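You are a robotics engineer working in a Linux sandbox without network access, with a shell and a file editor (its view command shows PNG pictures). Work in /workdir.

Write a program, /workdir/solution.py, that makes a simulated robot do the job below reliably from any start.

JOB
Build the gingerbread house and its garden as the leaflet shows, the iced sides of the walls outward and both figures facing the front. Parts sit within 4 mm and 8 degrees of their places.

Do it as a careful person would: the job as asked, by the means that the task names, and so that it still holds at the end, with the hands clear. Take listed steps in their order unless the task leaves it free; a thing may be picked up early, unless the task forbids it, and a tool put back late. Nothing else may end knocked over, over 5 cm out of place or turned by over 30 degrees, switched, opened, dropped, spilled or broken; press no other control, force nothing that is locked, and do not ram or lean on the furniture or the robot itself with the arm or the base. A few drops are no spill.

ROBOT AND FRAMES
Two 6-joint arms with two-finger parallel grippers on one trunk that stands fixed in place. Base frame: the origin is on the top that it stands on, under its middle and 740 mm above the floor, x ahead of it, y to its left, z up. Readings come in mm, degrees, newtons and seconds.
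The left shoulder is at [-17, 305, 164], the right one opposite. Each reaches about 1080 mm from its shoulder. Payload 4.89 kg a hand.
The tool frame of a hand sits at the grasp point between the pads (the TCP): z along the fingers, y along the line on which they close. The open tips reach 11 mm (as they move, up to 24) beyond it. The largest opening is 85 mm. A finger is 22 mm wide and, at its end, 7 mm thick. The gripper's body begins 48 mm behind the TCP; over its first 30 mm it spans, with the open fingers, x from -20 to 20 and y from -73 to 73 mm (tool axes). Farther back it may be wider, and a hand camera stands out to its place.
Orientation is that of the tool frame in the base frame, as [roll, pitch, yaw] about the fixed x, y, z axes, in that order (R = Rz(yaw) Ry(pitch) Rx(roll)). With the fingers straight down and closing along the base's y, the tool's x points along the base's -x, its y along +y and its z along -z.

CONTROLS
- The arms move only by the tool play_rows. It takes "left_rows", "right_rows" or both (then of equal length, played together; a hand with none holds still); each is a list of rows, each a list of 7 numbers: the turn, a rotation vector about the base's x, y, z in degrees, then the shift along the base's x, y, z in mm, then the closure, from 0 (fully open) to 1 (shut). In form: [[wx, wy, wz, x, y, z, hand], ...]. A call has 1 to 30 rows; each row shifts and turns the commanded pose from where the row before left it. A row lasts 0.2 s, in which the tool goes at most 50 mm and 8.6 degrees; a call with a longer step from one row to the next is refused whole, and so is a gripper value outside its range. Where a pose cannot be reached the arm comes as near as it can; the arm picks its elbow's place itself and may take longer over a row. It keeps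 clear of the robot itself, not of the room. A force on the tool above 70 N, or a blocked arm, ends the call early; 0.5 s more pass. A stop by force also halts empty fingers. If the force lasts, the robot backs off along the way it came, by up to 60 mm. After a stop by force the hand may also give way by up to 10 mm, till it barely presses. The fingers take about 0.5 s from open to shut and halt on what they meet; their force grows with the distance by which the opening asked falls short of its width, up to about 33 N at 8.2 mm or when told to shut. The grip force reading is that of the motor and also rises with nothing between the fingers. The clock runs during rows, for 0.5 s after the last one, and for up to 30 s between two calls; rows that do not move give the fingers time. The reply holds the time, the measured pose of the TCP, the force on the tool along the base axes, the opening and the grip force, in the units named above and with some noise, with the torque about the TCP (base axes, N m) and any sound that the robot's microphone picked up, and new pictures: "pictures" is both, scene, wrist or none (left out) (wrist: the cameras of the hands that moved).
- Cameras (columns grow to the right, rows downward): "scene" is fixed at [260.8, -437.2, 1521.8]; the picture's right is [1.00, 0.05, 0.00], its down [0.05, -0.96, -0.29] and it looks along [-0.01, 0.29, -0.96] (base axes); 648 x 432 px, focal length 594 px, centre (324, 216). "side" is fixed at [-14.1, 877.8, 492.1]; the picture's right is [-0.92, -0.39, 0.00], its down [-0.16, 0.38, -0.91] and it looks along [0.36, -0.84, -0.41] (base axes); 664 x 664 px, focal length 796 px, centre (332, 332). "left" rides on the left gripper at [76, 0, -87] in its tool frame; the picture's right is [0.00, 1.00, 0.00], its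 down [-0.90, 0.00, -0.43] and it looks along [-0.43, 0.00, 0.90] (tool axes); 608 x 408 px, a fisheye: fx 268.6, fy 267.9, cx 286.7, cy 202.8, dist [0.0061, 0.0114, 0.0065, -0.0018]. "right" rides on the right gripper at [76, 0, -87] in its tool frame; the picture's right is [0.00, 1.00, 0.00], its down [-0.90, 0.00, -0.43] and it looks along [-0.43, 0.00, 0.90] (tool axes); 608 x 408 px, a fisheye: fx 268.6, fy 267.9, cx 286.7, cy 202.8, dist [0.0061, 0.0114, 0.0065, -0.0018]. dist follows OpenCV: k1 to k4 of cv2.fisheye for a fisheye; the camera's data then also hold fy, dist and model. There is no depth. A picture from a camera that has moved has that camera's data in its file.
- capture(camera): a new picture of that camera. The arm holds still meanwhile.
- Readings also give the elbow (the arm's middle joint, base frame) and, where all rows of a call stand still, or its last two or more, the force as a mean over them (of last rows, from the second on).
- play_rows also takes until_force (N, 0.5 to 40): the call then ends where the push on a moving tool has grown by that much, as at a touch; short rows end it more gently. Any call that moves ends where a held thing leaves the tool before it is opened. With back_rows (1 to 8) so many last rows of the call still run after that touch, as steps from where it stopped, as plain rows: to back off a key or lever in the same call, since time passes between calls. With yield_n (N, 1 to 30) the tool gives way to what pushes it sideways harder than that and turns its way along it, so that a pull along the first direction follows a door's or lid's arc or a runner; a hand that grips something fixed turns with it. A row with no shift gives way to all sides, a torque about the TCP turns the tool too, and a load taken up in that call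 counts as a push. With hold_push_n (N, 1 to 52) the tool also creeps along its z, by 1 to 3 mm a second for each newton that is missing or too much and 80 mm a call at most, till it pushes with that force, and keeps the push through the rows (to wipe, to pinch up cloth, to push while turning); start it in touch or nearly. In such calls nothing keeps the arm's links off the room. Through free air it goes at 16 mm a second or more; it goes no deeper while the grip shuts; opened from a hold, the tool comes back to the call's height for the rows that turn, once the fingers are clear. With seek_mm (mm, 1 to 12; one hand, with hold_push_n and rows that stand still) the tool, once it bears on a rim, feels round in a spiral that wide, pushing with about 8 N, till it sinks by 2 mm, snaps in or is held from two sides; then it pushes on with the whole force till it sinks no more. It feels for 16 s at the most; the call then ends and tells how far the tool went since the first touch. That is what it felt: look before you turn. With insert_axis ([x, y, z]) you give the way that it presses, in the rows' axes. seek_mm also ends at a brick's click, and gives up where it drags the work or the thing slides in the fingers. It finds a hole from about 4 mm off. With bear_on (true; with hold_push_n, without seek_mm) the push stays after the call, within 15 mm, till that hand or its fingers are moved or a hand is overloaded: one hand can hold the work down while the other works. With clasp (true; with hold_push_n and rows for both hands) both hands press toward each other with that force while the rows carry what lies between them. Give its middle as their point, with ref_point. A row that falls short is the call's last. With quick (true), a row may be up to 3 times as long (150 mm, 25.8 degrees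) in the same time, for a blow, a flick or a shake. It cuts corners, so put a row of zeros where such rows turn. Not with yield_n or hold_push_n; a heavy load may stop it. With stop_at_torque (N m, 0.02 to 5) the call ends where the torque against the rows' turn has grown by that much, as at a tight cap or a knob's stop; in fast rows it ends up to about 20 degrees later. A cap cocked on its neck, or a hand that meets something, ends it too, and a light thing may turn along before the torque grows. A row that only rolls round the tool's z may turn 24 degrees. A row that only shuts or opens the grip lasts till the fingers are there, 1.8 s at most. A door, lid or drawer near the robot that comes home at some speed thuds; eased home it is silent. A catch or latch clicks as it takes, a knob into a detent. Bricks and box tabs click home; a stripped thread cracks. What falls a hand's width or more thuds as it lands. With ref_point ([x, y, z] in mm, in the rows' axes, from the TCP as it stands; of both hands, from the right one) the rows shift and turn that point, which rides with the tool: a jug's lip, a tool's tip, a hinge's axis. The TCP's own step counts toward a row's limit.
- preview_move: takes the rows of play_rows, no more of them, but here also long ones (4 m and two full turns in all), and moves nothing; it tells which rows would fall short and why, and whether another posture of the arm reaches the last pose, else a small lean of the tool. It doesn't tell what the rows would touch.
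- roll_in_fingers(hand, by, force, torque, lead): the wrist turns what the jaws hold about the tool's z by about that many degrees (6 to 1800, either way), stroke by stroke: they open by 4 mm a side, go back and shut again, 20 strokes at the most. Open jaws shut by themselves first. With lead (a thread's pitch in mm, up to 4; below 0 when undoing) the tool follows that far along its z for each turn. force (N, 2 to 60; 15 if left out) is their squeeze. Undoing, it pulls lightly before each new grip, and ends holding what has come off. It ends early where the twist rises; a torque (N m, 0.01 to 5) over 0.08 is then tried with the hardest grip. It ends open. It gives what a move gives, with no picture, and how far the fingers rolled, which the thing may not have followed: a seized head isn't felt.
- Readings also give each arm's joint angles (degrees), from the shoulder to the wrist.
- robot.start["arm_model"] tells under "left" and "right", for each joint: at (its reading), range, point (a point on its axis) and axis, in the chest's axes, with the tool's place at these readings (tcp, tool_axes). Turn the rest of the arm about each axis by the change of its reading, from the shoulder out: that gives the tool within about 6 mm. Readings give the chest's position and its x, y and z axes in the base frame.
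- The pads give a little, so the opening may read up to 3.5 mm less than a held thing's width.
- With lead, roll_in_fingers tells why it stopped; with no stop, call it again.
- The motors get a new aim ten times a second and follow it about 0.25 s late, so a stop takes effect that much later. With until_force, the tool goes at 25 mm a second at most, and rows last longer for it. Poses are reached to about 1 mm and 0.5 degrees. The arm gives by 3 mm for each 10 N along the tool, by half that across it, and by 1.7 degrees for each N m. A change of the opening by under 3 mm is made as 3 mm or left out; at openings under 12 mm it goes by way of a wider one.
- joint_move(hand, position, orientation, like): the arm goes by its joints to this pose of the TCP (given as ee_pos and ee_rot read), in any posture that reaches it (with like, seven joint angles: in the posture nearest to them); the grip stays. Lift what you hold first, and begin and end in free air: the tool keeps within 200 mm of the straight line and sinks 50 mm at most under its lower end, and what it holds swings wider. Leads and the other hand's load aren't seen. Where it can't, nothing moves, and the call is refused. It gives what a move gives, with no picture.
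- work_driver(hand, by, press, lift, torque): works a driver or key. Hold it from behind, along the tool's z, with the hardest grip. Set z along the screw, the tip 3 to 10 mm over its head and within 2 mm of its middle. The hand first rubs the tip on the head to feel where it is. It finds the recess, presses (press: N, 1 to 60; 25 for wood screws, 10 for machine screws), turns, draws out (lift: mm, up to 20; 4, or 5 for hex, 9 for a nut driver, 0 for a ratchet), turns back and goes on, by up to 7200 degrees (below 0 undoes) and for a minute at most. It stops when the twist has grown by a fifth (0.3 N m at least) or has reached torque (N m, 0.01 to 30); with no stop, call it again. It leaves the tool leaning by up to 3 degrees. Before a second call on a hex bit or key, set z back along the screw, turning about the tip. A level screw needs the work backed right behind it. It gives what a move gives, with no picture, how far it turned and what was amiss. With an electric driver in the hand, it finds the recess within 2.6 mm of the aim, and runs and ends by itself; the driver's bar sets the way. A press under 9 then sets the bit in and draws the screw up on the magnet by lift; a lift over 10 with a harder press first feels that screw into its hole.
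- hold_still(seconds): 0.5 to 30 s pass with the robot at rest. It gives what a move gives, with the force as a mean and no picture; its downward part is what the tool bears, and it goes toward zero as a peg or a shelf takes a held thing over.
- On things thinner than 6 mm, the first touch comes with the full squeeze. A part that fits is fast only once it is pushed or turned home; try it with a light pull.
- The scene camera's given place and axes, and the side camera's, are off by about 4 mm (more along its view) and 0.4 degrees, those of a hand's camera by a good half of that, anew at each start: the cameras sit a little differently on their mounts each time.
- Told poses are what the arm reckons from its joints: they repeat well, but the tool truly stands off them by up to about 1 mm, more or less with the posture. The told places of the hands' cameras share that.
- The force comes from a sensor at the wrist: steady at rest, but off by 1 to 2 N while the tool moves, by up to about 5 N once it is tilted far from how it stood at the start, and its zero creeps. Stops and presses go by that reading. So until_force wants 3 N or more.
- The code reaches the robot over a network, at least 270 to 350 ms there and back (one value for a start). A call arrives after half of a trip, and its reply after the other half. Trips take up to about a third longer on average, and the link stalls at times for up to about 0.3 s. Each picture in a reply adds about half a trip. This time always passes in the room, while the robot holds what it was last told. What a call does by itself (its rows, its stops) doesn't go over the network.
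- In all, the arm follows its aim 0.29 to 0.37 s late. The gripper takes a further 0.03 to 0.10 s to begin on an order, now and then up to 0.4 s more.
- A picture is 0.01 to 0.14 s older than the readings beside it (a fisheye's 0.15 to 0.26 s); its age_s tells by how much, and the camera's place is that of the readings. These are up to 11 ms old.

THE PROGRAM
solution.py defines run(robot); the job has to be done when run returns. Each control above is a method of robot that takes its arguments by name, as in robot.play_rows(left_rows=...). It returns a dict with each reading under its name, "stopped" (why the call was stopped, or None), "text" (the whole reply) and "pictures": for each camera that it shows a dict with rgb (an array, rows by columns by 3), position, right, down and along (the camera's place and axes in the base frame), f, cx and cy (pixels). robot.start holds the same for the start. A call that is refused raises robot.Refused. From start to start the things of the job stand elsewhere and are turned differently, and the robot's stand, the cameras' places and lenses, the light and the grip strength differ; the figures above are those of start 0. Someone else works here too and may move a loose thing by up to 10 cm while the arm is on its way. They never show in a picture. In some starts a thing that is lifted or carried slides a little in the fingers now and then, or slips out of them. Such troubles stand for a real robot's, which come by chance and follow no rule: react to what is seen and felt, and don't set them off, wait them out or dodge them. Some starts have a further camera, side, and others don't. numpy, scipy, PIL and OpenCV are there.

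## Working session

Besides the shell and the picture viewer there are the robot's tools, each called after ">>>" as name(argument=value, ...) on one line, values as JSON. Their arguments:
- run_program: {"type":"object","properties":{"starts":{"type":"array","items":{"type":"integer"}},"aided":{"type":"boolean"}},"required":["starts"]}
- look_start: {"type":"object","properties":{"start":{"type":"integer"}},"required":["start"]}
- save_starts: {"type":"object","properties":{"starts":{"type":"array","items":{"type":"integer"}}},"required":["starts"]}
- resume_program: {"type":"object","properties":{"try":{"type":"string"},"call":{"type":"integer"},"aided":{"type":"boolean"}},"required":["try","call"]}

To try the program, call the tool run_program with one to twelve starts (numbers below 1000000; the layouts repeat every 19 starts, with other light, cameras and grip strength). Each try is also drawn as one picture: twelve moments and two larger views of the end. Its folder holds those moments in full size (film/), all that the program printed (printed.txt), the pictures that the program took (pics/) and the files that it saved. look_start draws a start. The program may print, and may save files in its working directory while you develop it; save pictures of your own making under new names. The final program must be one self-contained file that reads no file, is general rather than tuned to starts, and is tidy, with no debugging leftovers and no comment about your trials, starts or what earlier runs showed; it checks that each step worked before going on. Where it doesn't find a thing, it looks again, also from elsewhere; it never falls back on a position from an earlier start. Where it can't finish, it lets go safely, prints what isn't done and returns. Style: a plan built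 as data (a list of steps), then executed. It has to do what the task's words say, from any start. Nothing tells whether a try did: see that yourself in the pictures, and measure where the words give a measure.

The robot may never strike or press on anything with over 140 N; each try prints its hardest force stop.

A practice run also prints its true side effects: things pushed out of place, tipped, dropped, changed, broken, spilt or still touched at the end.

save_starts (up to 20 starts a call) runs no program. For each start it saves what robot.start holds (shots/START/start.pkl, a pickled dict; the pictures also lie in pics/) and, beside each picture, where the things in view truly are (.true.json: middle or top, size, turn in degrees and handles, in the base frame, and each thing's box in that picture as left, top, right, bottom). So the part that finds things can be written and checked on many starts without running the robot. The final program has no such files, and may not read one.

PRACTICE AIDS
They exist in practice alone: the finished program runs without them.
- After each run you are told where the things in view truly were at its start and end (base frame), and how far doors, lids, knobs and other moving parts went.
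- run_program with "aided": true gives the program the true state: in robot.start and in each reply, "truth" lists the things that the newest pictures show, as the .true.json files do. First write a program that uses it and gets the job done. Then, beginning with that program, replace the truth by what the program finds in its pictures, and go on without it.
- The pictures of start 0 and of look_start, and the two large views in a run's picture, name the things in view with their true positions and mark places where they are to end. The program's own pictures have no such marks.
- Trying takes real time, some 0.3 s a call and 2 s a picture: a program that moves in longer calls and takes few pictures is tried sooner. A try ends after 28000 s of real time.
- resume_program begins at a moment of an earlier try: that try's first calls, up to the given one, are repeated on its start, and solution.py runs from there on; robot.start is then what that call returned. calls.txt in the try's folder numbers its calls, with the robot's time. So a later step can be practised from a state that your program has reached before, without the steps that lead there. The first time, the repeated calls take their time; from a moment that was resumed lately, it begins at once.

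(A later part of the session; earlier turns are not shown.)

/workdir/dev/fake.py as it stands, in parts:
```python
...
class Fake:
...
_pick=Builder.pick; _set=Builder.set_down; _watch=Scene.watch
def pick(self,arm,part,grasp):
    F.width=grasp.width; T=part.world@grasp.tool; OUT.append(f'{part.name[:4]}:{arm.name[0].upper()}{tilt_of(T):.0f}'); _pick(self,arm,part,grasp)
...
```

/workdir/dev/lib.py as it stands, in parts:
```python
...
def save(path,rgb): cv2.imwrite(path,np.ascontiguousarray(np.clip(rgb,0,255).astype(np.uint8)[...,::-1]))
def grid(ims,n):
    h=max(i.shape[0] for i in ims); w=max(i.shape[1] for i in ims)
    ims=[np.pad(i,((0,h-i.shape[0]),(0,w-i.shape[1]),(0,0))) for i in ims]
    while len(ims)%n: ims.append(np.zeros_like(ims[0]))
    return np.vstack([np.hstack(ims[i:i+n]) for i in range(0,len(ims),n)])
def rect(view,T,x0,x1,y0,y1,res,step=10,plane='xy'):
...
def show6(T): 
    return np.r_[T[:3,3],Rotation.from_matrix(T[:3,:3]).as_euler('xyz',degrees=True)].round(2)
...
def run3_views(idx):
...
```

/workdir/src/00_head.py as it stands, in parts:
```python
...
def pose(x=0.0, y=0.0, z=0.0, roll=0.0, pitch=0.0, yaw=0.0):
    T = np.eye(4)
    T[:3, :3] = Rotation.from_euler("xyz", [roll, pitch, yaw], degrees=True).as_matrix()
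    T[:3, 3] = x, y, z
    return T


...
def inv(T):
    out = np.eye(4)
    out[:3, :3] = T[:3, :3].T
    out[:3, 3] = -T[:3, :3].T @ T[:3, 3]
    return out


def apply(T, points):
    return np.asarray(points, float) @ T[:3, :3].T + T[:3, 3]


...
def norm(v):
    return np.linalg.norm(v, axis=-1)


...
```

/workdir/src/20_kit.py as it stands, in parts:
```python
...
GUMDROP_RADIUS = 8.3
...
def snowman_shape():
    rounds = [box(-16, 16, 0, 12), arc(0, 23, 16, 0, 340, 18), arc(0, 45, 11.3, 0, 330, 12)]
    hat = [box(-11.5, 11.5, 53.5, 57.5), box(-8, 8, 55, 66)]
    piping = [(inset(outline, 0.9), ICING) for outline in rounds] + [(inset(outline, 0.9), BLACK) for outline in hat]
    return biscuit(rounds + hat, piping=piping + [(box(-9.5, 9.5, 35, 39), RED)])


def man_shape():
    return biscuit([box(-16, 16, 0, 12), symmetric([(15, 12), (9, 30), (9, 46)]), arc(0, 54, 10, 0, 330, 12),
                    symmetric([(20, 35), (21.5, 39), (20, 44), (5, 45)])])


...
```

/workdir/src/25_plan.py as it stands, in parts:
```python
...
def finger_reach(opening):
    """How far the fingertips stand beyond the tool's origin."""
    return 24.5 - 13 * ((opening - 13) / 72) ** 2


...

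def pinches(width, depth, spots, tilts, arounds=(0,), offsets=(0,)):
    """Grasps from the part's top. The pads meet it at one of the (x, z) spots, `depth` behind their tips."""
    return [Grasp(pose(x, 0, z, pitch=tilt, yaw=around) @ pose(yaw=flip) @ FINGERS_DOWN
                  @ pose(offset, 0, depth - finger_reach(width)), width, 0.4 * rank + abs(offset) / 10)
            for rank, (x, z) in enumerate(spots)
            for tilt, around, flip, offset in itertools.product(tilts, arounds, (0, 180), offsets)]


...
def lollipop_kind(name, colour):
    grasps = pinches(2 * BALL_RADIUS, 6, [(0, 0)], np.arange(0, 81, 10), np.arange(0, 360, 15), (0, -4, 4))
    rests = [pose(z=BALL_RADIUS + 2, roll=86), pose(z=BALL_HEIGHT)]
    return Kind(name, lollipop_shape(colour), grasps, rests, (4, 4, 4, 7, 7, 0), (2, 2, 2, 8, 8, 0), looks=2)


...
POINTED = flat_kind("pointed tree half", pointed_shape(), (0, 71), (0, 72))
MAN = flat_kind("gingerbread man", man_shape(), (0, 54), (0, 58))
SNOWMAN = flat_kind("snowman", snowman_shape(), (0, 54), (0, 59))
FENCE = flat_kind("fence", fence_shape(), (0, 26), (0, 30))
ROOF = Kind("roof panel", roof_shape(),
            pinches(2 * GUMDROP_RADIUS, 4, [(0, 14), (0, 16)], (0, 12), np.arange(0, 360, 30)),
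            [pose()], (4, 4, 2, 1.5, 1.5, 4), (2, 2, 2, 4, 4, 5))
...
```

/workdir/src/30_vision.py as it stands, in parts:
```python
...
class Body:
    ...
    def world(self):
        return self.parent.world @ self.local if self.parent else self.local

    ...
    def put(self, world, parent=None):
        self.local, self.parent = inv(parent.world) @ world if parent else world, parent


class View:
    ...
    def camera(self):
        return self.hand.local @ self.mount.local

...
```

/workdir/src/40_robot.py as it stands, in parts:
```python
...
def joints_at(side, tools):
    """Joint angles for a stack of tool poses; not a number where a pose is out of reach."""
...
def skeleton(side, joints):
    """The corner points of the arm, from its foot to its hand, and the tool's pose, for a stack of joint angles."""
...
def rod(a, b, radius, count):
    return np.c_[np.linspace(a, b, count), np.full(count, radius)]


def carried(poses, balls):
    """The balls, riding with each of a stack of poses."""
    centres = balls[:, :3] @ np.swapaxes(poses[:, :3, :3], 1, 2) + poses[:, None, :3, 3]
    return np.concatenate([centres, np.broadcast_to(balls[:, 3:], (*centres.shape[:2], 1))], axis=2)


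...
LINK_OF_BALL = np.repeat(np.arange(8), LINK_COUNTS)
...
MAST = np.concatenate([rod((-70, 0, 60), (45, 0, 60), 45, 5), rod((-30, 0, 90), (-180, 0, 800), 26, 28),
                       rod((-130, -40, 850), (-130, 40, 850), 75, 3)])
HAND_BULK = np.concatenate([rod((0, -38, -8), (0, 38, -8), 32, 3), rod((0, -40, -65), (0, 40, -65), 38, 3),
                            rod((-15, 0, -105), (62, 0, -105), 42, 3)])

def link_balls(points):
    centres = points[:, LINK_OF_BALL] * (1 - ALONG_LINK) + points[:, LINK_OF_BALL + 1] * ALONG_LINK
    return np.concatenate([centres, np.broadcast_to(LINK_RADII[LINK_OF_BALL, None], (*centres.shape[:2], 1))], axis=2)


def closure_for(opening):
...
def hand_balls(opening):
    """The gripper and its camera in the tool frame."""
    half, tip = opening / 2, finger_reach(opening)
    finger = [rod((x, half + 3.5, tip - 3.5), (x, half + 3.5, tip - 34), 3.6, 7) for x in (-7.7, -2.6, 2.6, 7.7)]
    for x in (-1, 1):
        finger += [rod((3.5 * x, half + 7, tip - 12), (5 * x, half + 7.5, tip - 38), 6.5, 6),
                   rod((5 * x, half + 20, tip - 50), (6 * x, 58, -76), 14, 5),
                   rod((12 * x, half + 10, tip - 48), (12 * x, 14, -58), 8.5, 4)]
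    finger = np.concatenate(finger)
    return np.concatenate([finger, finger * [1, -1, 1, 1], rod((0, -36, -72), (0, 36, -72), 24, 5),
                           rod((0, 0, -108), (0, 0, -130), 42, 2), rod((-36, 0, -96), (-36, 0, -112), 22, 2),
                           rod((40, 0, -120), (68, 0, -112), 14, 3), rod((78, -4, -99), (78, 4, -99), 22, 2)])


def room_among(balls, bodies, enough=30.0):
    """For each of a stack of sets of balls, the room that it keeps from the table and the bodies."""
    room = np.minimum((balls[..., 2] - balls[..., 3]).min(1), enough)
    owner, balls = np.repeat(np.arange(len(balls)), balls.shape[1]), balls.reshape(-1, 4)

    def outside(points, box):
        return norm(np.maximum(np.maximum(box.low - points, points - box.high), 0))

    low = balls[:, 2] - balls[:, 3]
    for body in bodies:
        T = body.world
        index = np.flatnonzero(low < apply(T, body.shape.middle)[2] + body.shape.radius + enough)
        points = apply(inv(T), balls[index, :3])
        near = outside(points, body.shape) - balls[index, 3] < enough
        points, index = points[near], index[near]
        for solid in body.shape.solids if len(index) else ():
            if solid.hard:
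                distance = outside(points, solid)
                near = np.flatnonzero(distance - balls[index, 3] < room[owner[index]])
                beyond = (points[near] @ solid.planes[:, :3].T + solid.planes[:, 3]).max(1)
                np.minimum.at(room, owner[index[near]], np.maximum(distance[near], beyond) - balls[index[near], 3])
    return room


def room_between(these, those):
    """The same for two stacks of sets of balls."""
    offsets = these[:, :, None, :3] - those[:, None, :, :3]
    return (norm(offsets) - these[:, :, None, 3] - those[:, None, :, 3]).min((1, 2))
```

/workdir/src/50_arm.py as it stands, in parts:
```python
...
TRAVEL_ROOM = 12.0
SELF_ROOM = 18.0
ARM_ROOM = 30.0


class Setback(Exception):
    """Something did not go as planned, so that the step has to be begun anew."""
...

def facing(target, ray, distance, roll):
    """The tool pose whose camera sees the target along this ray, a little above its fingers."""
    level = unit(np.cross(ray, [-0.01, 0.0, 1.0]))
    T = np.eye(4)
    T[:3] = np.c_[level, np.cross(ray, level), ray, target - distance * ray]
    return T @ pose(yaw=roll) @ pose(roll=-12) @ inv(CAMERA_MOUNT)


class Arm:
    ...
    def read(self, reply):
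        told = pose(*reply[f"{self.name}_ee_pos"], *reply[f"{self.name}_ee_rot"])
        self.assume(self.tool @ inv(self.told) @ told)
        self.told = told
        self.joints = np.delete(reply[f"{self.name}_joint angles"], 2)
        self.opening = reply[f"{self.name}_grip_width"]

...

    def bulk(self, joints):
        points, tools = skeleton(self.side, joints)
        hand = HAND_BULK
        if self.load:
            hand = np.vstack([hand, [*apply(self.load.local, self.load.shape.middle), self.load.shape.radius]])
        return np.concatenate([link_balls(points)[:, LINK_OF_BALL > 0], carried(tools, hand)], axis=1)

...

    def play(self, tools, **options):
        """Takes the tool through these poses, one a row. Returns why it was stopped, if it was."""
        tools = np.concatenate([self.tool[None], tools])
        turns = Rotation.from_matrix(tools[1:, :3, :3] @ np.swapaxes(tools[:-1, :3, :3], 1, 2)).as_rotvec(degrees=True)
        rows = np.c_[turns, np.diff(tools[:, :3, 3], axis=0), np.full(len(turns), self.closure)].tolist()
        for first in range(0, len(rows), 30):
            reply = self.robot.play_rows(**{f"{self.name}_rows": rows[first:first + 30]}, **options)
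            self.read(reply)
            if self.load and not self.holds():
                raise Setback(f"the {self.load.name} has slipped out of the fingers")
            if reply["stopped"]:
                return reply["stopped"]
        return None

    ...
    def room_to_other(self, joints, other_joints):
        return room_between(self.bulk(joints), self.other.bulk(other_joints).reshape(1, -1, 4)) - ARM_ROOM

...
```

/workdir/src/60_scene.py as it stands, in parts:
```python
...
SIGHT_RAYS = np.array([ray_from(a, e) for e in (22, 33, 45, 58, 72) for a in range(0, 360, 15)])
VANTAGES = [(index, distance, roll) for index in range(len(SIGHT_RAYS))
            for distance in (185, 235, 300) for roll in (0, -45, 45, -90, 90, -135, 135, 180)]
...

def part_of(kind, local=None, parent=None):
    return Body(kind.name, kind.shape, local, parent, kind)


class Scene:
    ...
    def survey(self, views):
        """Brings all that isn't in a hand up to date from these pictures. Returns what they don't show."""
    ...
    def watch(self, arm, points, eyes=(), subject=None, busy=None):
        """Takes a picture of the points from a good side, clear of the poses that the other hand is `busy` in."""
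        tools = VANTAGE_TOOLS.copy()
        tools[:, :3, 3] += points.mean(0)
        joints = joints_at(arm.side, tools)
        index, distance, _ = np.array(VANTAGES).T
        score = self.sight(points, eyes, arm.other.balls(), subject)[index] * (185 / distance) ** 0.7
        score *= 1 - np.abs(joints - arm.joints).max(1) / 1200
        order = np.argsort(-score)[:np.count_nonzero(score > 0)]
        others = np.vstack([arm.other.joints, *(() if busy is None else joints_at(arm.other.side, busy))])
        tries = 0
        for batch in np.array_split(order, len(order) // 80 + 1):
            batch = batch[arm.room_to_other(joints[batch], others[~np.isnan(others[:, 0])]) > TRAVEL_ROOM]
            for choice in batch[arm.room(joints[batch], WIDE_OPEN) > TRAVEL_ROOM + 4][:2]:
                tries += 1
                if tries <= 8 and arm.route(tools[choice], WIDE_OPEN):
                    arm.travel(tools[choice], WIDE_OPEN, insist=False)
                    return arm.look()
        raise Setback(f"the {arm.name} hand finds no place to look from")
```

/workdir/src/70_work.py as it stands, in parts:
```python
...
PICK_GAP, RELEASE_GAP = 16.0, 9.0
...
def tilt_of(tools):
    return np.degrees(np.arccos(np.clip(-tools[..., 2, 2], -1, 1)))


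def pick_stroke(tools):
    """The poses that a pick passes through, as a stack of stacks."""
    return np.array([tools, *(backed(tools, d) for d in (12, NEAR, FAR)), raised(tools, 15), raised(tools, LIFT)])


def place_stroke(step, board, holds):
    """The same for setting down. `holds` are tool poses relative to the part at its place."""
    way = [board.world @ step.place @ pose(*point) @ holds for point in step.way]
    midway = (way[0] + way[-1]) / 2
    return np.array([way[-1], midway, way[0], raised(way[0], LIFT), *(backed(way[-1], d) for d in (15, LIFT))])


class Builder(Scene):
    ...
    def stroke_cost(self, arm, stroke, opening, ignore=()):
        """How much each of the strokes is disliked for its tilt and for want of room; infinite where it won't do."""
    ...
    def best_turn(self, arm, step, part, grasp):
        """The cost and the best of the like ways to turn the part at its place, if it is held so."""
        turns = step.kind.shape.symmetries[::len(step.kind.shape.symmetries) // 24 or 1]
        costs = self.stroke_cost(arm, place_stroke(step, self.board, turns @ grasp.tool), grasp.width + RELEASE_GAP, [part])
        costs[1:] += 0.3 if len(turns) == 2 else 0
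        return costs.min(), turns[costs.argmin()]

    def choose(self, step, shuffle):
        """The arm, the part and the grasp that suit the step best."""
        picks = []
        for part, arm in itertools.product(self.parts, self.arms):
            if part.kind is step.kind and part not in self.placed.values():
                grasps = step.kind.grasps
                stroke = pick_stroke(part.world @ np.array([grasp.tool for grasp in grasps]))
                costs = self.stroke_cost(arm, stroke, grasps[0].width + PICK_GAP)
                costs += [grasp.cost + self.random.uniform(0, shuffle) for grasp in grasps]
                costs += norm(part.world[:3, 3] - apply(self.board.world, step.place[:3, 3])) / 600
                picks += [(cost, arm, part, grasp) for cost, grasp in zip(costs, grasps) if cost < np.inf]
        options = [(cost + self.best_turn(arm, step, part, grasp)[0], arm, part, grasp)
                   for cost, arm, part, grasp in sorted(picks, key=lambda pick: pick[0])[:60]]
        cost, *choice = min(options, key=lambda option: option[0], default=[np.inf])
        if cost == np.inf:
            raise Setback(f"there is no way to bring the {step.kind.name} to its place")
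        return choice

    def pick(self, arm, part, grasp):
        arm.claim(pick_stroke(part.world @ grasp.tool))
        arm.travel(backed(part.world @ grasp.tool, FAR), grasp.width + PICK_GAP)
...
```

```bash
cd /workdir && python3 - <<'E'
p='/workdir/src/40_robot.py'; s=open(p).read()
a=s.index('HAND_BULK ='); b=s.index('def link_balls')
s=s[:a]+'\n\n'+s[b:]
s=s.replace('''def room_among(''','''def hand_bulk(opening):
    """A coarse and generous cover of the same."""
    return np.concatenate([rod((0, -opening / 2, -4), (0, opening / 2, -4), 27, 3), rod((0, -40, -62), (0, 40, -62), 38, 3),
                           rod((-15, 0, -105), (62, 0, -105), 42, 3)])


def room_among(''')
s=s.replace("\n\n\n\ndef link_balls","\n\n\ndef link_balls")
open(p,'w').write(s)

p='/workdir/src/50_arm.py'; s=open(p).read()
s=s.replace("SELF_ROOM = 18.0\nARM_ROOM = 30.0\n","SELF_ROOM = 15.0\n")
a=s.index('    def bulk(self'); b=s.index('    def play(')
s=s[:a]+'''    def bulk(self, joints, opening=None):
        """A cover of the arm, the hand and its load that no other part of the robot should enter."""
        points, tools = skeleton(self.side, joints)
        hand = hand_bulk(self.opening if opening is None else opening)
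        if self.load:
            outline = self.load.shape.balls[::len(self.load.shape.balls) // 16 + 1] + [0, 0, 0, 14]
            hand = np.concatenate([hand, carried(self.load.local[None], outline)[0]])
        return np.concatenate([link_balls(points)[:, LINK_OF_BALL > 0] + [0, 0, 0, SELF_ROOM], carried(tools, hand)], axis=1)

    def room(self, joints, opening, ignore=(), alone=False, with_load=True):
        """The room that the arm keeps from everything, for a stack of joint angles."""
        joints = np.reshape(joints, (-1, 6))
        room, valid = np.full(len(joints), -np.inf), ~np.isnan(joints).any(1)
        if not valid.any():
            return room
        points, tools = skeleton(self.side, joints[valid])
        links, bulk, hand = link_balls(points), self.bulk(joints[valid], opening), hand_balls(opening)
        if self.load and with_load:
            hand = np.concatenate([hand, carried(self.load.local[None], self.load.shape.balls)[0]])
        balls = np.concatenate([links[:, LINK_OF_BALL > 2], carried(tools, hand)], axis=1)
        bodies = [body for body in self.obstacles if body is not self.load and body not in ignore]
        hands = bulk[:, np.count_nonzero(LINK_OF_BALL):]
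        wrist = np.concatenate([links[:, LINK_OF_BALL > 6], hands], axis=1)
        others = self.other.bulk(joints_at(-self.side, self.other.rest) if alone else self.other.joints)
        room[valid] = np.min([room_among(balls, bodies), room_between(bulk, MAST[None]), room_between(bulk, others),
                              room_between(wrist, links[:, LINK_OF_BALL < 3]) - SELF_ROOM,
                              room_between(hands, links[:, LINK_OF_BALL == 4]) - SELF_ROOM], axis=0)
        return room

'''+s[b:]
s=s.replace('''        return room_between(self.bulk(joints), self.other.bulk(other_joints).reshape(1, -1, 4)) - ARM_ROOM''','''        return room_between(self.bulk(joints), self.other.bulk(other_joints).reshape(1, -1, 4))''')
s=s.replace('''def facing(target, ray, distance, roll):
    """The tool pose whose camera sees the target along this ray, a little above its fingers."""''','''def facing(target, ray, distance, roll, above=12):
    """The tool pose whose camera sees the target along this ray, some degrees above the middle of its picture."""''')
s=s.replace("pose(roll=-12)","pose(roll=-above)")
open(p,'w').write(s)

p='/workdir/src/60_scene.py'; s=open(p).read()
a=s.index('VANTAGES = '); b=s.index('def part_of')
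s=s[:a]+'''VANTAGES = np.array(list(itertools.product(range(len(SIGHT_RAYS)), (170, 205, 245, 300), range(0, 360, 45), (10, 24))))
VANTAGE_TOOLS = np.array([facing(np.zeros(3), SIGHT_RAYS[index], *rest) for index, *rest in VANTAGES])


'''+s[b:]
s=s.replace("index, distance, _ = np.array(VANTAGES).T","index, distance, _, _ = VANTAGES.T")
open(p,'w').write(s)

p='/workdir/src/70_work.py'; s=open(p).read()
a=s.index('    def choose('); b=s.index('    def pick(')
s=s[:a]+'''    def choose(self, step, shuffle):
        """The arm, the part and the grasp that suit the step best."""
        place, picks = self.board.world @ step.place, []
        for part, arm in itertools.product(self.parts, self.arms):
            if part.kind is step.kind and part not in self.placed.values():
                grasps = step.kind.grasps
                tools = np.array([grasp.tool for grasp in grasps])
                costs = self.stroke_cost(arm, pick_stroke(part.world @ tools), grasps[0].width + PICK_GAP)
                costs += [grasp.cost + self.random.uniform(0, shuffle) for grasp in grasps]
                costs += norm(part.world[:3, 3] - place[:3, 3]) / 600
                picks += [(cost + (tilt / 45) ** 2, cost, arm, part, grasp)
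                          for cost, tilt, grasp in zip(costs, tilt_of(place @ tools), grasps) if cost < np.inf]
        options = ((cost + self.best_turn(arm, step, part, grasp)[0], arm, part, grasp)
                   for _, cost, arm, part, grasp in sorted(picks, key=lambda pick: pick[0]))
        options = list(itertools.islice((option for option in options if option[0] < np.inf), 25))
        if not options:
            raise Setback(f"there is no way to bring the {step.kind.name} to its place")
        return min(options, key=lambda option: option[0])[1:]

'''+s[b:]
open(p,'w').write(s)
p='/workdir/src/25_plan.py'; s=open(p).read()
s=s.replace('''            pinches(2 * GUMDROP_RADIUS, 4, [(0, 14), (0, 16)], (0, 12), np.arange(0, 360, 30)),''','''            pinches(2 * GUMDROP_RADIUS, 4, [(0, 14)], [0], np.arange(0, 180, 15)),''')
open(p,'w').write(s)
E
export OMP_NUM_THREADS=1; timeout 500 python3 dev/fake.py 0 1 -v
```

```text
left roof panel: the left hand finds no place to look from
right roof panel: there is no way to bring the roof panel to its place
right roof panel: there is no way to bring the roof panel to its place
right roof panel: there is no way to bring the roof panel to its place
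orange lollipop: there is no way to bring the orange lollipop to its place
orange lollipop: there is no way to bring the orange lollipop to its place
orange lollipop: there is no way to bring the orange lollipop to its place
purple lollipop: there is no way to bring the purple lollipop to its place
purple lollipop: there is no way to bring the purple lollipop to its place
purple lollipop: there is no way to bring the purple lollipop to its place
0 sim 954s cpu 29 (d170 e72) (d170 e58) (d170 e45) (d170 e72) (d170 e58) (d170 e45) gabl:L0 (d170 e45) gabl:R0 (d205 e33) wall:L0 (d205 e45) wall:R0 (d205 e45) roof:R0 (d170 e72) cand:R0 (d170 e45) fork:L0 (d205 e45) fork:R0 (d205 e33) poin:L0 (d205 e22) poin:R0 (d170 e22) ging:L24 (d170 e33) snow:R12 (d245 e45) fenc:R24 (d170 e33) fenc:L36 (d245 e22)
front gable: there is no free way for the right arm
right roof panel: there is no way to bring the roof panel to its place
right roof panel: there is no way to bring the roof panel to its place
right roof panel: there is no way to bring the roof panel to its place
gingerbread man: there is no way to bring the gingerbread man to its place
gingerbread man: there is no way to bring the gingerbread man to its place
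gingerbread man: there is no way to bring the gingerbread man to its place
orange lollipop: there is no way to bring the orange lollipop to its place
orange lollipop: there is no way to bring the orange lollipop to its place
orange lollipop: there is no way to bring the orange lollipop to its place
purple lollipop: there is no way to bring the purple lollipop to its place
purple lollipop: there is no way to bring the purple lollipop to its place
purple lollipop: there is no way to bring the purple lollipop to its place
right fence: there is no way to bring the fence to its place
right fence: there is no way to bring the fence to its place
right fence: there is no way to bring the fence to its place
1 sim 1072s cpu 25 (d170 e72) (d170 e58) (d170 e45) (d170 e72) (d170 e58) (d170 e45) gabl:L0 (d205 e33) gabl:L0 (d205 e45) wall:L0 (d170 e45) wall:L0 (d170 e45) roof:L0 (d170 e58) cand:L0 (d170 e33) fork:L0 (d170 e45) fork:R0 (d170 e45) poin:L0 (d205 e33) poin:R0 (d205 e45) snow:R12 (d170 e33) fenc:L24 (d170 e33)
```

```bash
cd /workdir && cat > dev/why.py <<'E'
__name__='x'; exec(open('/workdir/dev/fake.py').read())
def setup(n,upto):
    global N; N=n; B=Builder(Fake(n)); B.survey([])
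    for st in PLAN[:upto]:
        p=min((p for p in B.parts if p.kind is st.kind and p not in B.placed.values()),key=lambda p:norm(p.world[:3,3]-(B.board.world@st.place)[:3,3])); p.local,p.parent=st.place,B.board; B.placed[st]=p
    return B
def limit(B,arm,T,opening,ignore=()):
    q=joints_at(arm.side,T)
    if np.isnan(q).any(): return 'IK'
    r=arm.room(q,opening,ignore,alone=True)[0]
    if r>8: return 'ok'
    points,tools=skeleton(arm.side,q); links=link_balls(points); balls=np.concatenate([links[:,LINK_OF_BALL>2],carried(tools,hand_balls(opening))],1)
    c={b.name[:5]:room_among(balls,[b])[0] for b in B.bodies if b not in ignore}; t=room_among(balls,[])[0]; k=min(c,key=c.get)
    return f'{"table" if t<=r+1e-6 else k if c[k]<=r+1e-6 else "mast" if room_between(arm.bulk(q,opening),MAST[None])[0]<=r+1e-6 else "self"}{r:.0f}'
def why(n,k,sel=slice(None)):
    B=setup(n,k); st=PLAN[k]; print('--',n,st.name,show6(B.board.world)[[0,1,5]],show6(B.board.world@st.place)[:3])
    for p in B.parts:
        if p.kind is st.kind and p not in B.placed.values():
            print('part',show6(p.world))
            for arm in B.arms:
                import collections
                C=collections.Counter(); D=collections.Counter()
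                for g in st.kind.grasps[sel]:
                    C[' '.join(limit(B,arm,T,g.width+PICK_GAP) for T in pick_stroke(p.world@g.tool)[[0,3,5]])]+=1
                    for turn in st.kind.shape.symmetries[::12 if len(st.kind.shape.symmetries)>2 else 1]: D[' '.join(limit(B,arm,T,g.width+RELEASE_GAP,[p]) for T in place_stroke(st,B.board,turn@g.tool)[[0,3,5]])]+=1
                print(' ',arm.name,'pick',C.most_common(7)); print('     place',D.most_common(7))
if len(sys.argv)>2:
    a=list(map(int,sys.argv[1:]))
    for n,k in zip(a[::2],a[1::2]): why(n,k,slice(None,None,7 if k in(13,14) else 1))
E
export OMP_NUM_THREADS=1; python3 dev/why.py 1 5 1 11 1 13
```

```text
-- 1 right roof panel [243.87 147.09 -89.47] [280.14 117.75  91.1 ]
part [189.77 -91.72   8.     0.     0.    89.84]
  left pick [('self4 ok ok', 23), ('IK IK IK', 1)]
     place [('ok ok ok', 46), ('IK IK IK', 2)]
  right pick [('self4 ok ok', 23), ('IK IK IK', 1)]
     place [('ok ok ok', 46), ('IK IK IK', 2)]
-- 1 gingerbread man [243.87 147.09 -89.47] [185.55 180.56  12.  ]
part [302.4  506.92   8.     0.    -0.   -92.18]
  left pick [('ginge8 ok ok', 24), ('IK ok ok', 4)]
     place [('roof -10 ok ok', 4), ('IK self-9 self-40', 2), ('roof -3 ok ok', 2), ('roof -8 ok ok', 2), ('roof -14 ok candy2', 2), ('roof -14 ok candy1', 2), ('self-11 self-8 self-40', 2)]
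  right pick [('IK IK IK', 20), ('self-35 self-17 self-23', 2), ('self-37 self-17 self-28', 2), ('self-34 self-16 self-21', 2), ('self-35 self-15 self-27', 2)]
     place [('self-95 self-88 self-95', 2), ('self-68 self-71 self-73', 2), ('roof -14 ok candy1', 2), ('self-95 self-88 self-96', 2), ('self-69 self-70 self-74', 2), ('roof -14 ok candy5', 2), ('self-111 self-99 self-109', 1)]
-- 1 orange lollipop [243.87 147.09 -89.47] [208.87 254.77  59.5 ]
part [162.63 522.51  19.69  82.87   0.44  26.97]
  left pick [('IK IK IK', 32), ('self-6 ok ok', 3), ('self-6 ok self5', 2), ('table-40 self-48 self-17', 1), ('table-39 self-50 self-14', 1), ('table-38 self-46 self-18', 1), ('self-34 self-48 self-34', 1)]
     place [('IK IK IK', 362), ('ok ok ok', 231), ('IK ok ok', 13), ('IK ok IK', 7), ('self-2 ok ok', 6), ('roof 8 ok ok', 6), ('roof 2 ok ok', 5)]
  right pick [('IK IK IK', 79), ('table-98 table-86 table-53', 6), ('table-101 table-89 table-56', 3), ('table-94 table-82 board-52', 3), ('table-97 table-85 board-52', 1), ('table-100 table-88 table-55', 1), ('table-98 table-86 self-64', 1)]
     place [('IK IK IK', 246), ('self-60 self-56 self-57', 15), ('self-62 self-58 self-63', 6), ('self-64 self-60 self-60', 5), ('self-62 self-59 self-64', 4), ('self-62 self-60 self-61', 4), ('self-62 self-61 self-64', 4)]
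```

```bash
cd /workdir && cat > /tmp/a.py <<'E'
import sys; sys.argv=sys.argv[:1]
exec(open('/workdir/dev/why.py').read())
B=setup(1,5); st=PLAN[5]; p=B.parts[-5]; arm=B.arms[1]; g=st.kind.grasps[0]
print([limit(B,arm,T,g.width+PICK_GAP) for T in pick_stroke(p.world@g.tool)])
print([limit(B,arm,T,g.width+RELEASE_GAP,[p]) for T in place_stroke(st,B.board,g.tool)])
print(B.choose(st,0)[0].name)
V=run3_views([17,18,20,21,24,25])
save('/workdir/tmp/a.png',grid([v.rgb for v in V],3))
E
OMP_NUM_THREADS=1 python3 /tmp/a.py; python3 -c "
import json
for i,l in enumerate(json.load(open('/workdir/runs/003_start17/log.json'))): print(i,l['cam'],round(l['L'][2]),round(l['R'][2]),end=' | ')"
```

```text
['self4', 'ok', 'ok', 'ok', 'ok', 'ok']
['ok', 'ok', 'ok', 'ok', 'ok', 'ok']
right
0 left 85 85 | 1 left 85 85 | 2 left 85 85 | 3 left 85 85 | 4 left 85 85 | 5 right 85 85 | 6 right 85 85 | 7 right 85 85 | 8 right 85 85 | 9 right 85 85 | 10 left 85 85 | 11 left 85 85 | 12 right 85 85 | 13 left 85 42 | 14 left 85 42 | 15 right 85 42 | 16 left 85 25 | 17 left 85 25 | 18 right 85 25 | 19 left 85 9 | 20 left 85 9 | 21 right 85 9 | 22 left 85 0 | 23 left 85 0 | 24 right 85 0 | 25 right 85 26 | 26 right 85 6 | 27 right 85 6 | 28 left 85 6 | 29 left 85 6 | 30 right 85 6 | 31 left 85 6 | 32 right 85 26 | 33 right 85 6 | 34 right 85 6 | 35 left 85 6 | 36 left 85 6 | 37 right 85 6 | 38 left 85 6 | 39 right 85 26 | 40 right 85 5 | 41 right 85 5 | 42 left 85 5 | 43 left 85 5 | 44 right 85 5 | 45 left 85 5 | 46 right 85 26 | 47 right 85 6 | 48 right 85 6 | 49 left 85 6 | 50 left 85 6 | 51 right 85 6 | 52 left 85 6 | 53 right 85 26 | 54 right 85 6 | 55 right 85 6 | 56 left 85 6 | 57 left 85 6 | 58 right 85 6 | 59 left 85 6 | 60 right 85 26 | 61 right 85 6 | 62 right 85 6 | 63 left 85 6 | 64 left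 85 6 | 65 right 85 6 | 66 left 85 6 | 
```

View /workdir/tmp/a.png

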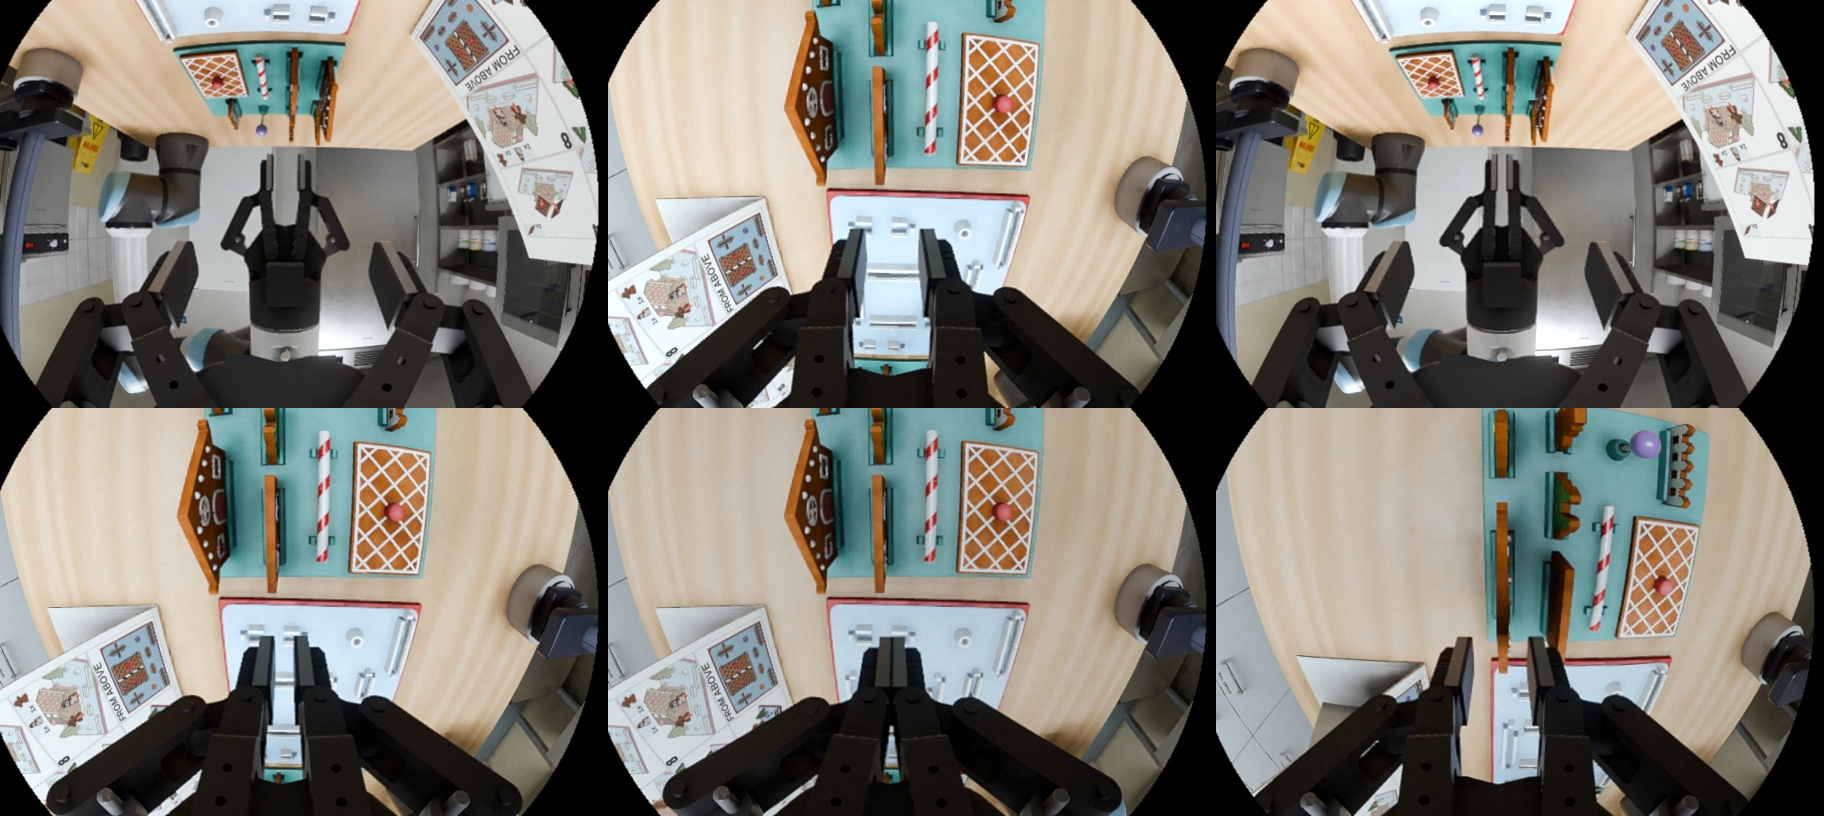

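```bash
cd /workdir && cat > /tmp/a.py <<'E'
exec(open('/workdir/dev/lib.py').read())
log=json.load(open('/workdir/runs/003_start17/log.json'))
ims=[]
for i in (16,17,19,20):
    v,=run3_views([i]); T=np.eye(4);T[:3,3]=log[i]['R'][0];T[:3,:3]=log[i]['R'][1]
    eye=apply(inv(T),v.camera[:3,3]); print(i,eye.round(),log[i]['R'][2])
    front=abs(eye[0])>abs(eye[1])
    F=T@pose(yaw=90)@pose(y=-np.sign(eye[0])*12) if front else T@pose(y=np.sign(eye[1])*(log[i]['R'][2]/2+27))
    im=rect(v,F,-70,70,-100,30,0.25,plane='xz'); im=(255*(im/255.)**0.6).astype(np.uint8)
    for b in hand_balls(log[i]['R'][2]):
        p=apply(inv(F)@T,b[:3])
        if p[0]>0 or not front: cv2.circle(im,(int((p[0]+70)*4),int((30-p[2])*4)),int(b[3]*4),(0,255,0),1) if p[0]>0 else None
    ims.append(im)
save('/workdir/tmp/a.png',grid(ims,2))
E
OMP_NUM_THREADS=1 python3 /tmp/a.py
```

```text
16 [ -0. 276. -50.] 25.1
17 [-277.   -1.  -47.] 25.1
19 [ -1. 276. -48.] 8.9
20 [-277.   -1.  -48.] 8.9
```

View /workdir/tmp/a.png

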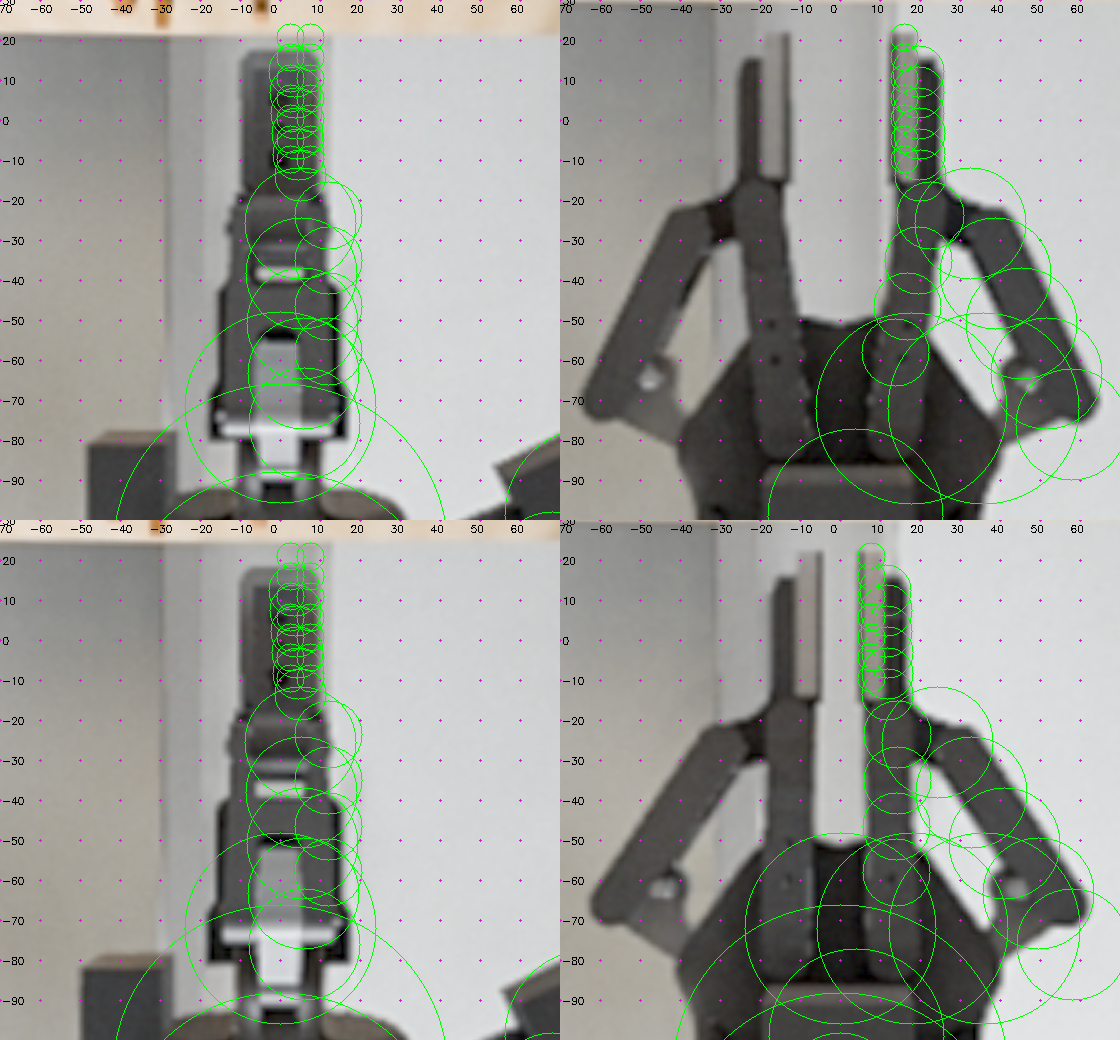

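```bash
cd /workdir && python3 - <<'E'
p='/workdir/src/40_robot.py'; s=open(p).read()
a=s.index('    for x in (-1, 1):\n        finger +='); b=s.index('    finger = np.concatenate(finger)')
s=s[:a]+'''    knee = np.interp(opening, [9, 25, 85], [56.5, 59.5, 66]), np.interp(opening, [9, 25, 85], [-65, -70, -88])
    for x in (-1, 1):
        finger += [rod((3.5 * x, half + 7, tip - 12), (4 * x, half + 7, tip - 38), 6.5, 6),
                   rod((6 * x, half + 15, tip - 48), (6 * x, half + 24, tip - 51), 6.8, 3),
                   rod((6 * x, half + 26, tip - 55), (9 * x, *knee), 7.5, 8),
                   rod((12 * x, half + 8, tip - 47), (12 * x, 14, -58), 8.0, 5)]
'''+s[b:]
s=s.replace("    return np.concatenate([finger, finger * [1, -1, 1, 1],","    return np.concatenate([finger, finger * [1, -1, 1, 1], rod((0, -48, -74), (0, 48, -74), 15, 2),\n                          ")
s=s.replace("rod((0, -36, -72), (0, 36, -72), 24, 5),\n                           rod((0, 0, -108), (0, 0, -130), 42, 2),","rod((0, -22, -72), (0, 22, -72), 24, 4), rod((0, 0, -108), (0, 0, -130), 42, 2),\n                          ")
s=s.replace(" rod((-36, 0, -96), (-36, 0, -112), 22, 2),\n                           rod((40, 0, -120), (68, 0, -112), 14, 3),"," rod((-38, 0, -94), (-38, 0, -112), 22, 2), rod((40, 0, -120), (68, 0, -112), 14, 3),\n                          ")
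open(p,'w').write(s)
p='/workdir/src/25_plan.py'; s=open(p).read()
s=s.replace("return 24.5 - 13 *","return 24 - 13 *")
s=s.replace("pinches(2 * GUMDROP_RADIUS, 4, [(0, 14)], [0], np.arange(0, 180, 15)),","pinches(2 * GUMDROP_RADIUS, 5, [(0, 14.5)], [0], np.arange(0, 180, 15))\n            + pinches(2 * GUMDROP_RADIUS, 3, [(0, 16)], (12, 24), np.arange(0, 360, 15), cost=1.5),")
s=s.replace("def pinches(width, depth, spots, tilts, arounds=(0,), offsets=(0,)):","def pinches(width, depth, spots, tilts, arounds=(0,), offsets=(0,), cost=0.0):")
s=s.replace("width, 0.4 * rank + abs(offset) / 10)","width, cost + 0.3 * rank + abs(offset) / 10)")
s=s.replace("np.arange(0, 81, 10), np.arange(0, 360, 15)","np.arange(0, 131, 10), np.arange(0, 360, 15)")
s=s.replace("man_shape(), (0, 54), (0, 58))","man_shape(), (0, 54), (0, 59), (-5, 59), (5, 59))").replace("snowman_shape(), (0, 54), (0, 59))","snowman_shape(), (0, 54), (0, 60), (-5, 60), (5, 60))")
open(p,'w').write(s)
E
sed -n '/def hand_balls/,/^def hand_bulk/p' src/40_robot.py; export OMP_NUM_THREADS=1; (python3 dev/fake.py 0 1 2 3 4 5 6 7 8 9 > tmp/o1.txt 2>&1 & python3 dev/fake.py 10 11 12 13 14 15 16 17 18 > tmp/o2.txt 2>&1; wait); cat tmp/o1.txt tmp/o2.txt | uniq | sed 's/there is no way to bring.*/noway/; s/ gabl:.* wall:[LR]0 / /'
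```

```text
def hand_balls(opening):
    """The gripper and its camera in the tool frame."""
    half, tip = opening / 2, finger_reach(opening)
    finger = [rod((x, half + 3.5, tip - 3.5), (x, half + 3.5, tip - 34), 3.6, 7) for x in (-7.7, -2.6, 2.6, 7.7)]
    knee = np.interp(opening, [9, 25, 85], [56.5, 59.5, 66]), np.interp(opening, [9, 25, 85], [-65, -70, -88])
    for x in (-1, 1):
        finger += [rod((3.5 * x, half + 7, tip - 12), (4 * x, half + 7, tip - 38), 6.5, 6),
                   rod((6 * x, half + 15, tip - 48), (6 * x, half + 24, tip - 51), 6.8, 3),
                   rod((6 * x, half + 26, tip - 55), (9 * x, *knee), 7.5, 8),
                   rod((12 * x, half + 8, tip - 47), (12 * x, 14, -58), 8.0, 5)]
    finger = np.concatenate(finger)
    return np.concatenate([finger, finger * [1, -1, 1, 1], rod((0, -48, -74), (0, 48, -74), 15, 2),
                           rod((0, -22, -72), (0, 22, -72), 24, 4), rod((0, 0, -108), (0, 0, -130), 42, 2),
                           rod((-38, 0, -94), (-38, 0, -112), 22, 2), rod((40, 0, -120), (68, 0, -112), 14, 3),
                           rod((78, -4, -99), (78, 4, -99), 22, 2)])


def hand_bulk(opening):
orange lollipop: noway
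purple lollipop: noway
right fence: noway
0 sim 937s cpu 23 roof:R0 roof:L12 cand:R0 fork:L0 fork:R0 poin:L0 poin:R0 ging:L12 snow:R12 fenc:R24
front gable: there is no free way for the right arm
right roof panel: noway
right pointed tree half: there is no free way for the left arm
orange lollipop: noway
purple lollipop: noway
right fence: noway
1 sim 1052s cpu 27 roof:L0 cand:L0 fork:L0 fork:R0 poin:L0 poin:R0 ging:L12 snow:R0 fenc:L24
front gable: there is no free way for the left arm
left pointed tree half: there is no free way for the right arm
purple lollipop: noway
right fence: noway
2 sim 996s cpu 27 roof:L0 roof:L24 cand:R0 fork:L0 fork:R0 poin:L0 poin:R0 ging:L12 snow:R12 oran:L9 fenc:R24
front gable: there is no free way for the right arm
right pointed tree half: there is no free way for the left arm
3 sim 998s cpu 37 roof:L0 roof:L12 cand:L0 fork:L0 fork:R0 poin:L0 poin:R0 ging:L12 snow:R12 oran:L26 purp:R24 fenc:L12 fenc:R0
right wall: there is no free way for the right arm
right forked tree half: there is no free way for the left arm
orange lollipop: noway
left fence: the left hand finds no place to look from
right fence: noway
4 sim 998s cpu 37 roof:R0 roof:L12 cand:R0 fork:L0 fork:R0 poin:L0 poin:R0 ging:L12 snow:L12 purp:R41 fenc:R0
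right pointed tree half: there is no free way for the left arm
purple lollipop: noway
right fence: noway
5 sim 997s cpu 29 roof:L0 roof:L12 cand:R0 fork:L0 fork:R0 poin:L0 poin:R0 ging:L12 snow:R12 oran:L42 fenc:R12
FAILED there is no free way for the right arm
6 sim 60s cpu 1
front gable: there is no free way for the left arm
orange lollipop: noway
purple lollipop: noway
right fence: noway
7 sim 955s cpu 31 roof:R0 roof:L12 cand:R0 fork:L0 fork:R0 poin:L0 poin:R0 ging:L12 snow:R12 fenc:R12
right roof panel: noway
orange lollipop: noway
purple lollipop: noway
right fence: noway
8 sim 991s cpu 21 roof:L0 cand:L0 fork:L0 fork:L0 poin:L0 poin:L0 ging:L12 snow:R0 fenc:R12
front gable: there is no free way for the right arm
right roof panel: noway
right fence: noway
9 sim 932s cpu 24 roof:L0 cand:L0 fork:L0 fork:R0 poin:L0 poin:R0 ging:L12 snow:R0 oran:L42 purp:R30 fenc:L24
left roof panel: the left hand finds no place to look from
right pointed tree half: there is no free way for the left arm
orange lollipop: noway
purple lollipop: noway
right fence: noway
10 sim 1079s cpu 41 roof:R0 roof:L12 cand:R0 fork:L0 fork:R0 poin:L0 poin:R0 ging:L12 snow:R12 fenc:R12
back gable: there is no free way for the right arm
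front gable: there is no free way for the left arm
orange lollipop: the right hand finds no place to look from
orange lollipop: there is no free way for the right arm
purple lollipop: noway
11 sim 1090s cpu 57 roof:L0 roof:R0 cand:R0 fork:L0 fork:R0 poin:L0 poin:R0 ging:L12 snow:R12 oran:L2 fenc:L36 fenc:R12
orange lollipop: noway
left fence: the left hand finds no place to look from
FAILED there is no free way for the right arm
12 sim 807s cpu 35 roof:L0 roof:L12 cand:R0 fork:L0 fork:R0 poin:L0 poin:R0 ging:L12 snow:R12 purp:R43 fenc:R12
right forked tree half: there is no free way for the left arm
left pointed tree half: there is no free way for the right arm
orange lollipop: noway
purple lollipop: noway
right fence: noway
13 sim 1048s cpu 32 roof:L0 roof:L12 cand:R0 fork:L0 fork:R0 poin:L0 poin:R0 ging:L12 snow:R12 fenc:R12
front gable: there is no free way for the right arm
right pointed tree half: there is no free way for the left arm
purple lollipop: there is no free way for the left arm
right fence: noway
14 sim 1056s cpu 47 roof:L0 roof:L12 cand:L0 fork:L0 fork:R0 poin:L0 poin:R0 ging:L12 snow:R12 oran:L8 purp:R1 fenc:L24
orange lollipop: noway
purple lollipop: noway
right fence: noway
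15 sim 967s cpu 25 roof:R0 roof:L12 cand:R0 fork:L0 fork:R0 poin:L0 poin:R0 ging:L12 snow:R12 fenc:R12
right pointed tree half: there is no free way for the left arm
FAILED there is no free way for the right arm
16 sim 514s cpu 15 roof:L0 roof:L12 cand:R0 fork:L0 fork:R0 poin:L0 poin:R0
front gable: there is no free way for the right arm
FAILED there is no free way for the left arm
17 sim 131s cpu 5 gabl:L0 gabl:L0
right roof panel: there is no free way for the right arm
left forked tree half: there is no free way for the right arm
right pointed tree half: there is no free way for the left arm
FAILED there is no free way for the right arm
18 sim 617s cpu 24 roof:R0 roof:L12 fork:L0 fork:R0 poin:L0 poin:R0
```

```bash
cd /workdir && cat > /tmp/a.py <<'E'
import sys; sys.argv=sys.argv[:1]
exec(open('/workdir/dev/why.py').read())
import collections
for n,k in ((0,13),(0,14),(7,13),(7,14),(13,14),(15,14),(2,14),(0,16),(9,16),(1,5),(9,5)):
    B=setup(n,k); st=PLAN[k]
    for p in B.parts:
        if p.kind is st.kind and p not in B.placed.values():
            if k in (16,5): p=[q for q in B.parts if q.kind is st.kind]; p=max(p,key=lambda q:q.world[1,3]) 
            if p.parent is B.board and k==16: p.local,p.parent=pose(-66,-58,8),B.trays[-1]
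            if p.parent is B.board and k==5: p.put([T for m,T in pickle.load(open(f'/workdir/tmp/surv{n}.pkl','rb')) if m=='roof' and T[1,3]>100][0])
            print(n,st.name,show6(p.world).round())
            G=st.kind.grasps; tools=p.world@np.array([g.tool for g in G])
            for arm in B.arms:
                c=B.stroke_cost(arm,pick_stroke(tools),G[0].width+PICK_GAP); ok=np.flatnonzero(c<np.inf)
                sel=np.flatnonzero((np.abs(tools[:,2,1])<0.2)&(tilt_of(tools)<60))[:80]
                C=collections.Counter(''.join(ch for ch in limit(B,arm,tools[i],G[0].width+PICK_GAP) if ch.isalpha()) for i in sel)
                print('   ',arm.name,len(ok),'rel tilts',sorted(set(tilt_of(np.array([G[i].tool for i in ok]).reshape(-1,4,4)).round().astype(int).tolist())),'placeable',sum(B.best_turn(arm,st,p,G[i])[0]<np.inf for i in ok[:40]),dict(C))
            break
E
OMP_NUM_THREADS=1 python3 /tmp/a.py
```

```text
0 orange lollipop [267. 433.  14.  85.   1. 162.]
    left 0 rel tilts [] placeable 0 {'IK': 45, 'self': 21}
    right 0 rel tilts [] placeable 0 {'IK': 48, 'self': 18}
0 purple lollipop [ 258. -315.   20.   83.   -1.  138.]
    left 0 rel tilts [] placeable 0 {'tray': 13, 'self': 53}
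    right 0 rel tilts [] placeable 0 {'tray': 36, 'IK': 30}
7 orange lollipop [205. 466.  12.  82.  -1.   5.]
    left 0 rel tilts [] placeable 0 {'IK': 57, 'self': 9}
    right 0 rel tilts [] placeable 0 {'self': 36, 'IK': 30}
7 purple lollipop [ 289. -276.   11.   82.   -0.  180.]
    left 0 rel tilts [] placeable 0 {'self': 45, 'fence': 10, 'tray': 5, 'IK': 6}
    right 0 rel tilts [] placeable 0 {'tray': 10, 'fence': 41, 'self': 3, 'IK': 12}
13 purple lollipop [ 305. -298.   13.   84.   -1.   38.]
    left 0 rel tilts [] placeable 0 {'IK': 42, 'tray': 7, 'self': 16, 'fence': 1}
    right 0 rel tilts [] placeable 0 {'table': 2, 'tray': 62, 'fence': 2}
15 purple lollipop [ 213. -238.   12.   85.   -1. -174.]
    left 0 rel tilts [] placeable 0 {'snowm': 6, 'roof': 6, 'tray': 12, 'self': 39, 'IK': 3}
    right 0 rel tilts [] placeable 0 {'tray': 36, 'IK': 30}
2 purple lollipop [ 133. -310.   11.   81.   -1. -126.]
    left 0 rel tilts [] placeable 0 {'mast': 3, 'self': 61, 'tray': 1, 'table': 1}
    right 0 rel tilts [] placeable 0 {'IK': 62, 'self': 4}
0 right fence [218. 390.   8.   0.  -0. -92.]
    left 0 rel tilts [] placeable 0 {'IK': 18, 'self': 10}
    right 0 rel tilts [] placeable 0 {'IK': 8, 'self': 20}
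9 right fence [186. 497.   8.   0.  -0. -89.]
    left 0 rel tilts [] placeable 0 {'IK': 22, 'self': 6}
    right 0 rel tilts [] placeable 0 {'IK': 16, 'self': 12}
1 right roof panel [190. 383.   8.  -1.  -0.  88.]
    left 0 rel tilts [] placeable 0 {'IK': 78, 'self': 2}
    right 0 rel tilts [] placeable 0 {'self': 71, 'IK': 9}
9 right roof panel [186. 385.   8.  -1.   0.  91.]
    left 0 rel tilts [] placeable 0 {'IK': 79, 'self': 1}
    right 0 rel tilts [] placeable 0 {'self': 68, 'IK': 12}
```

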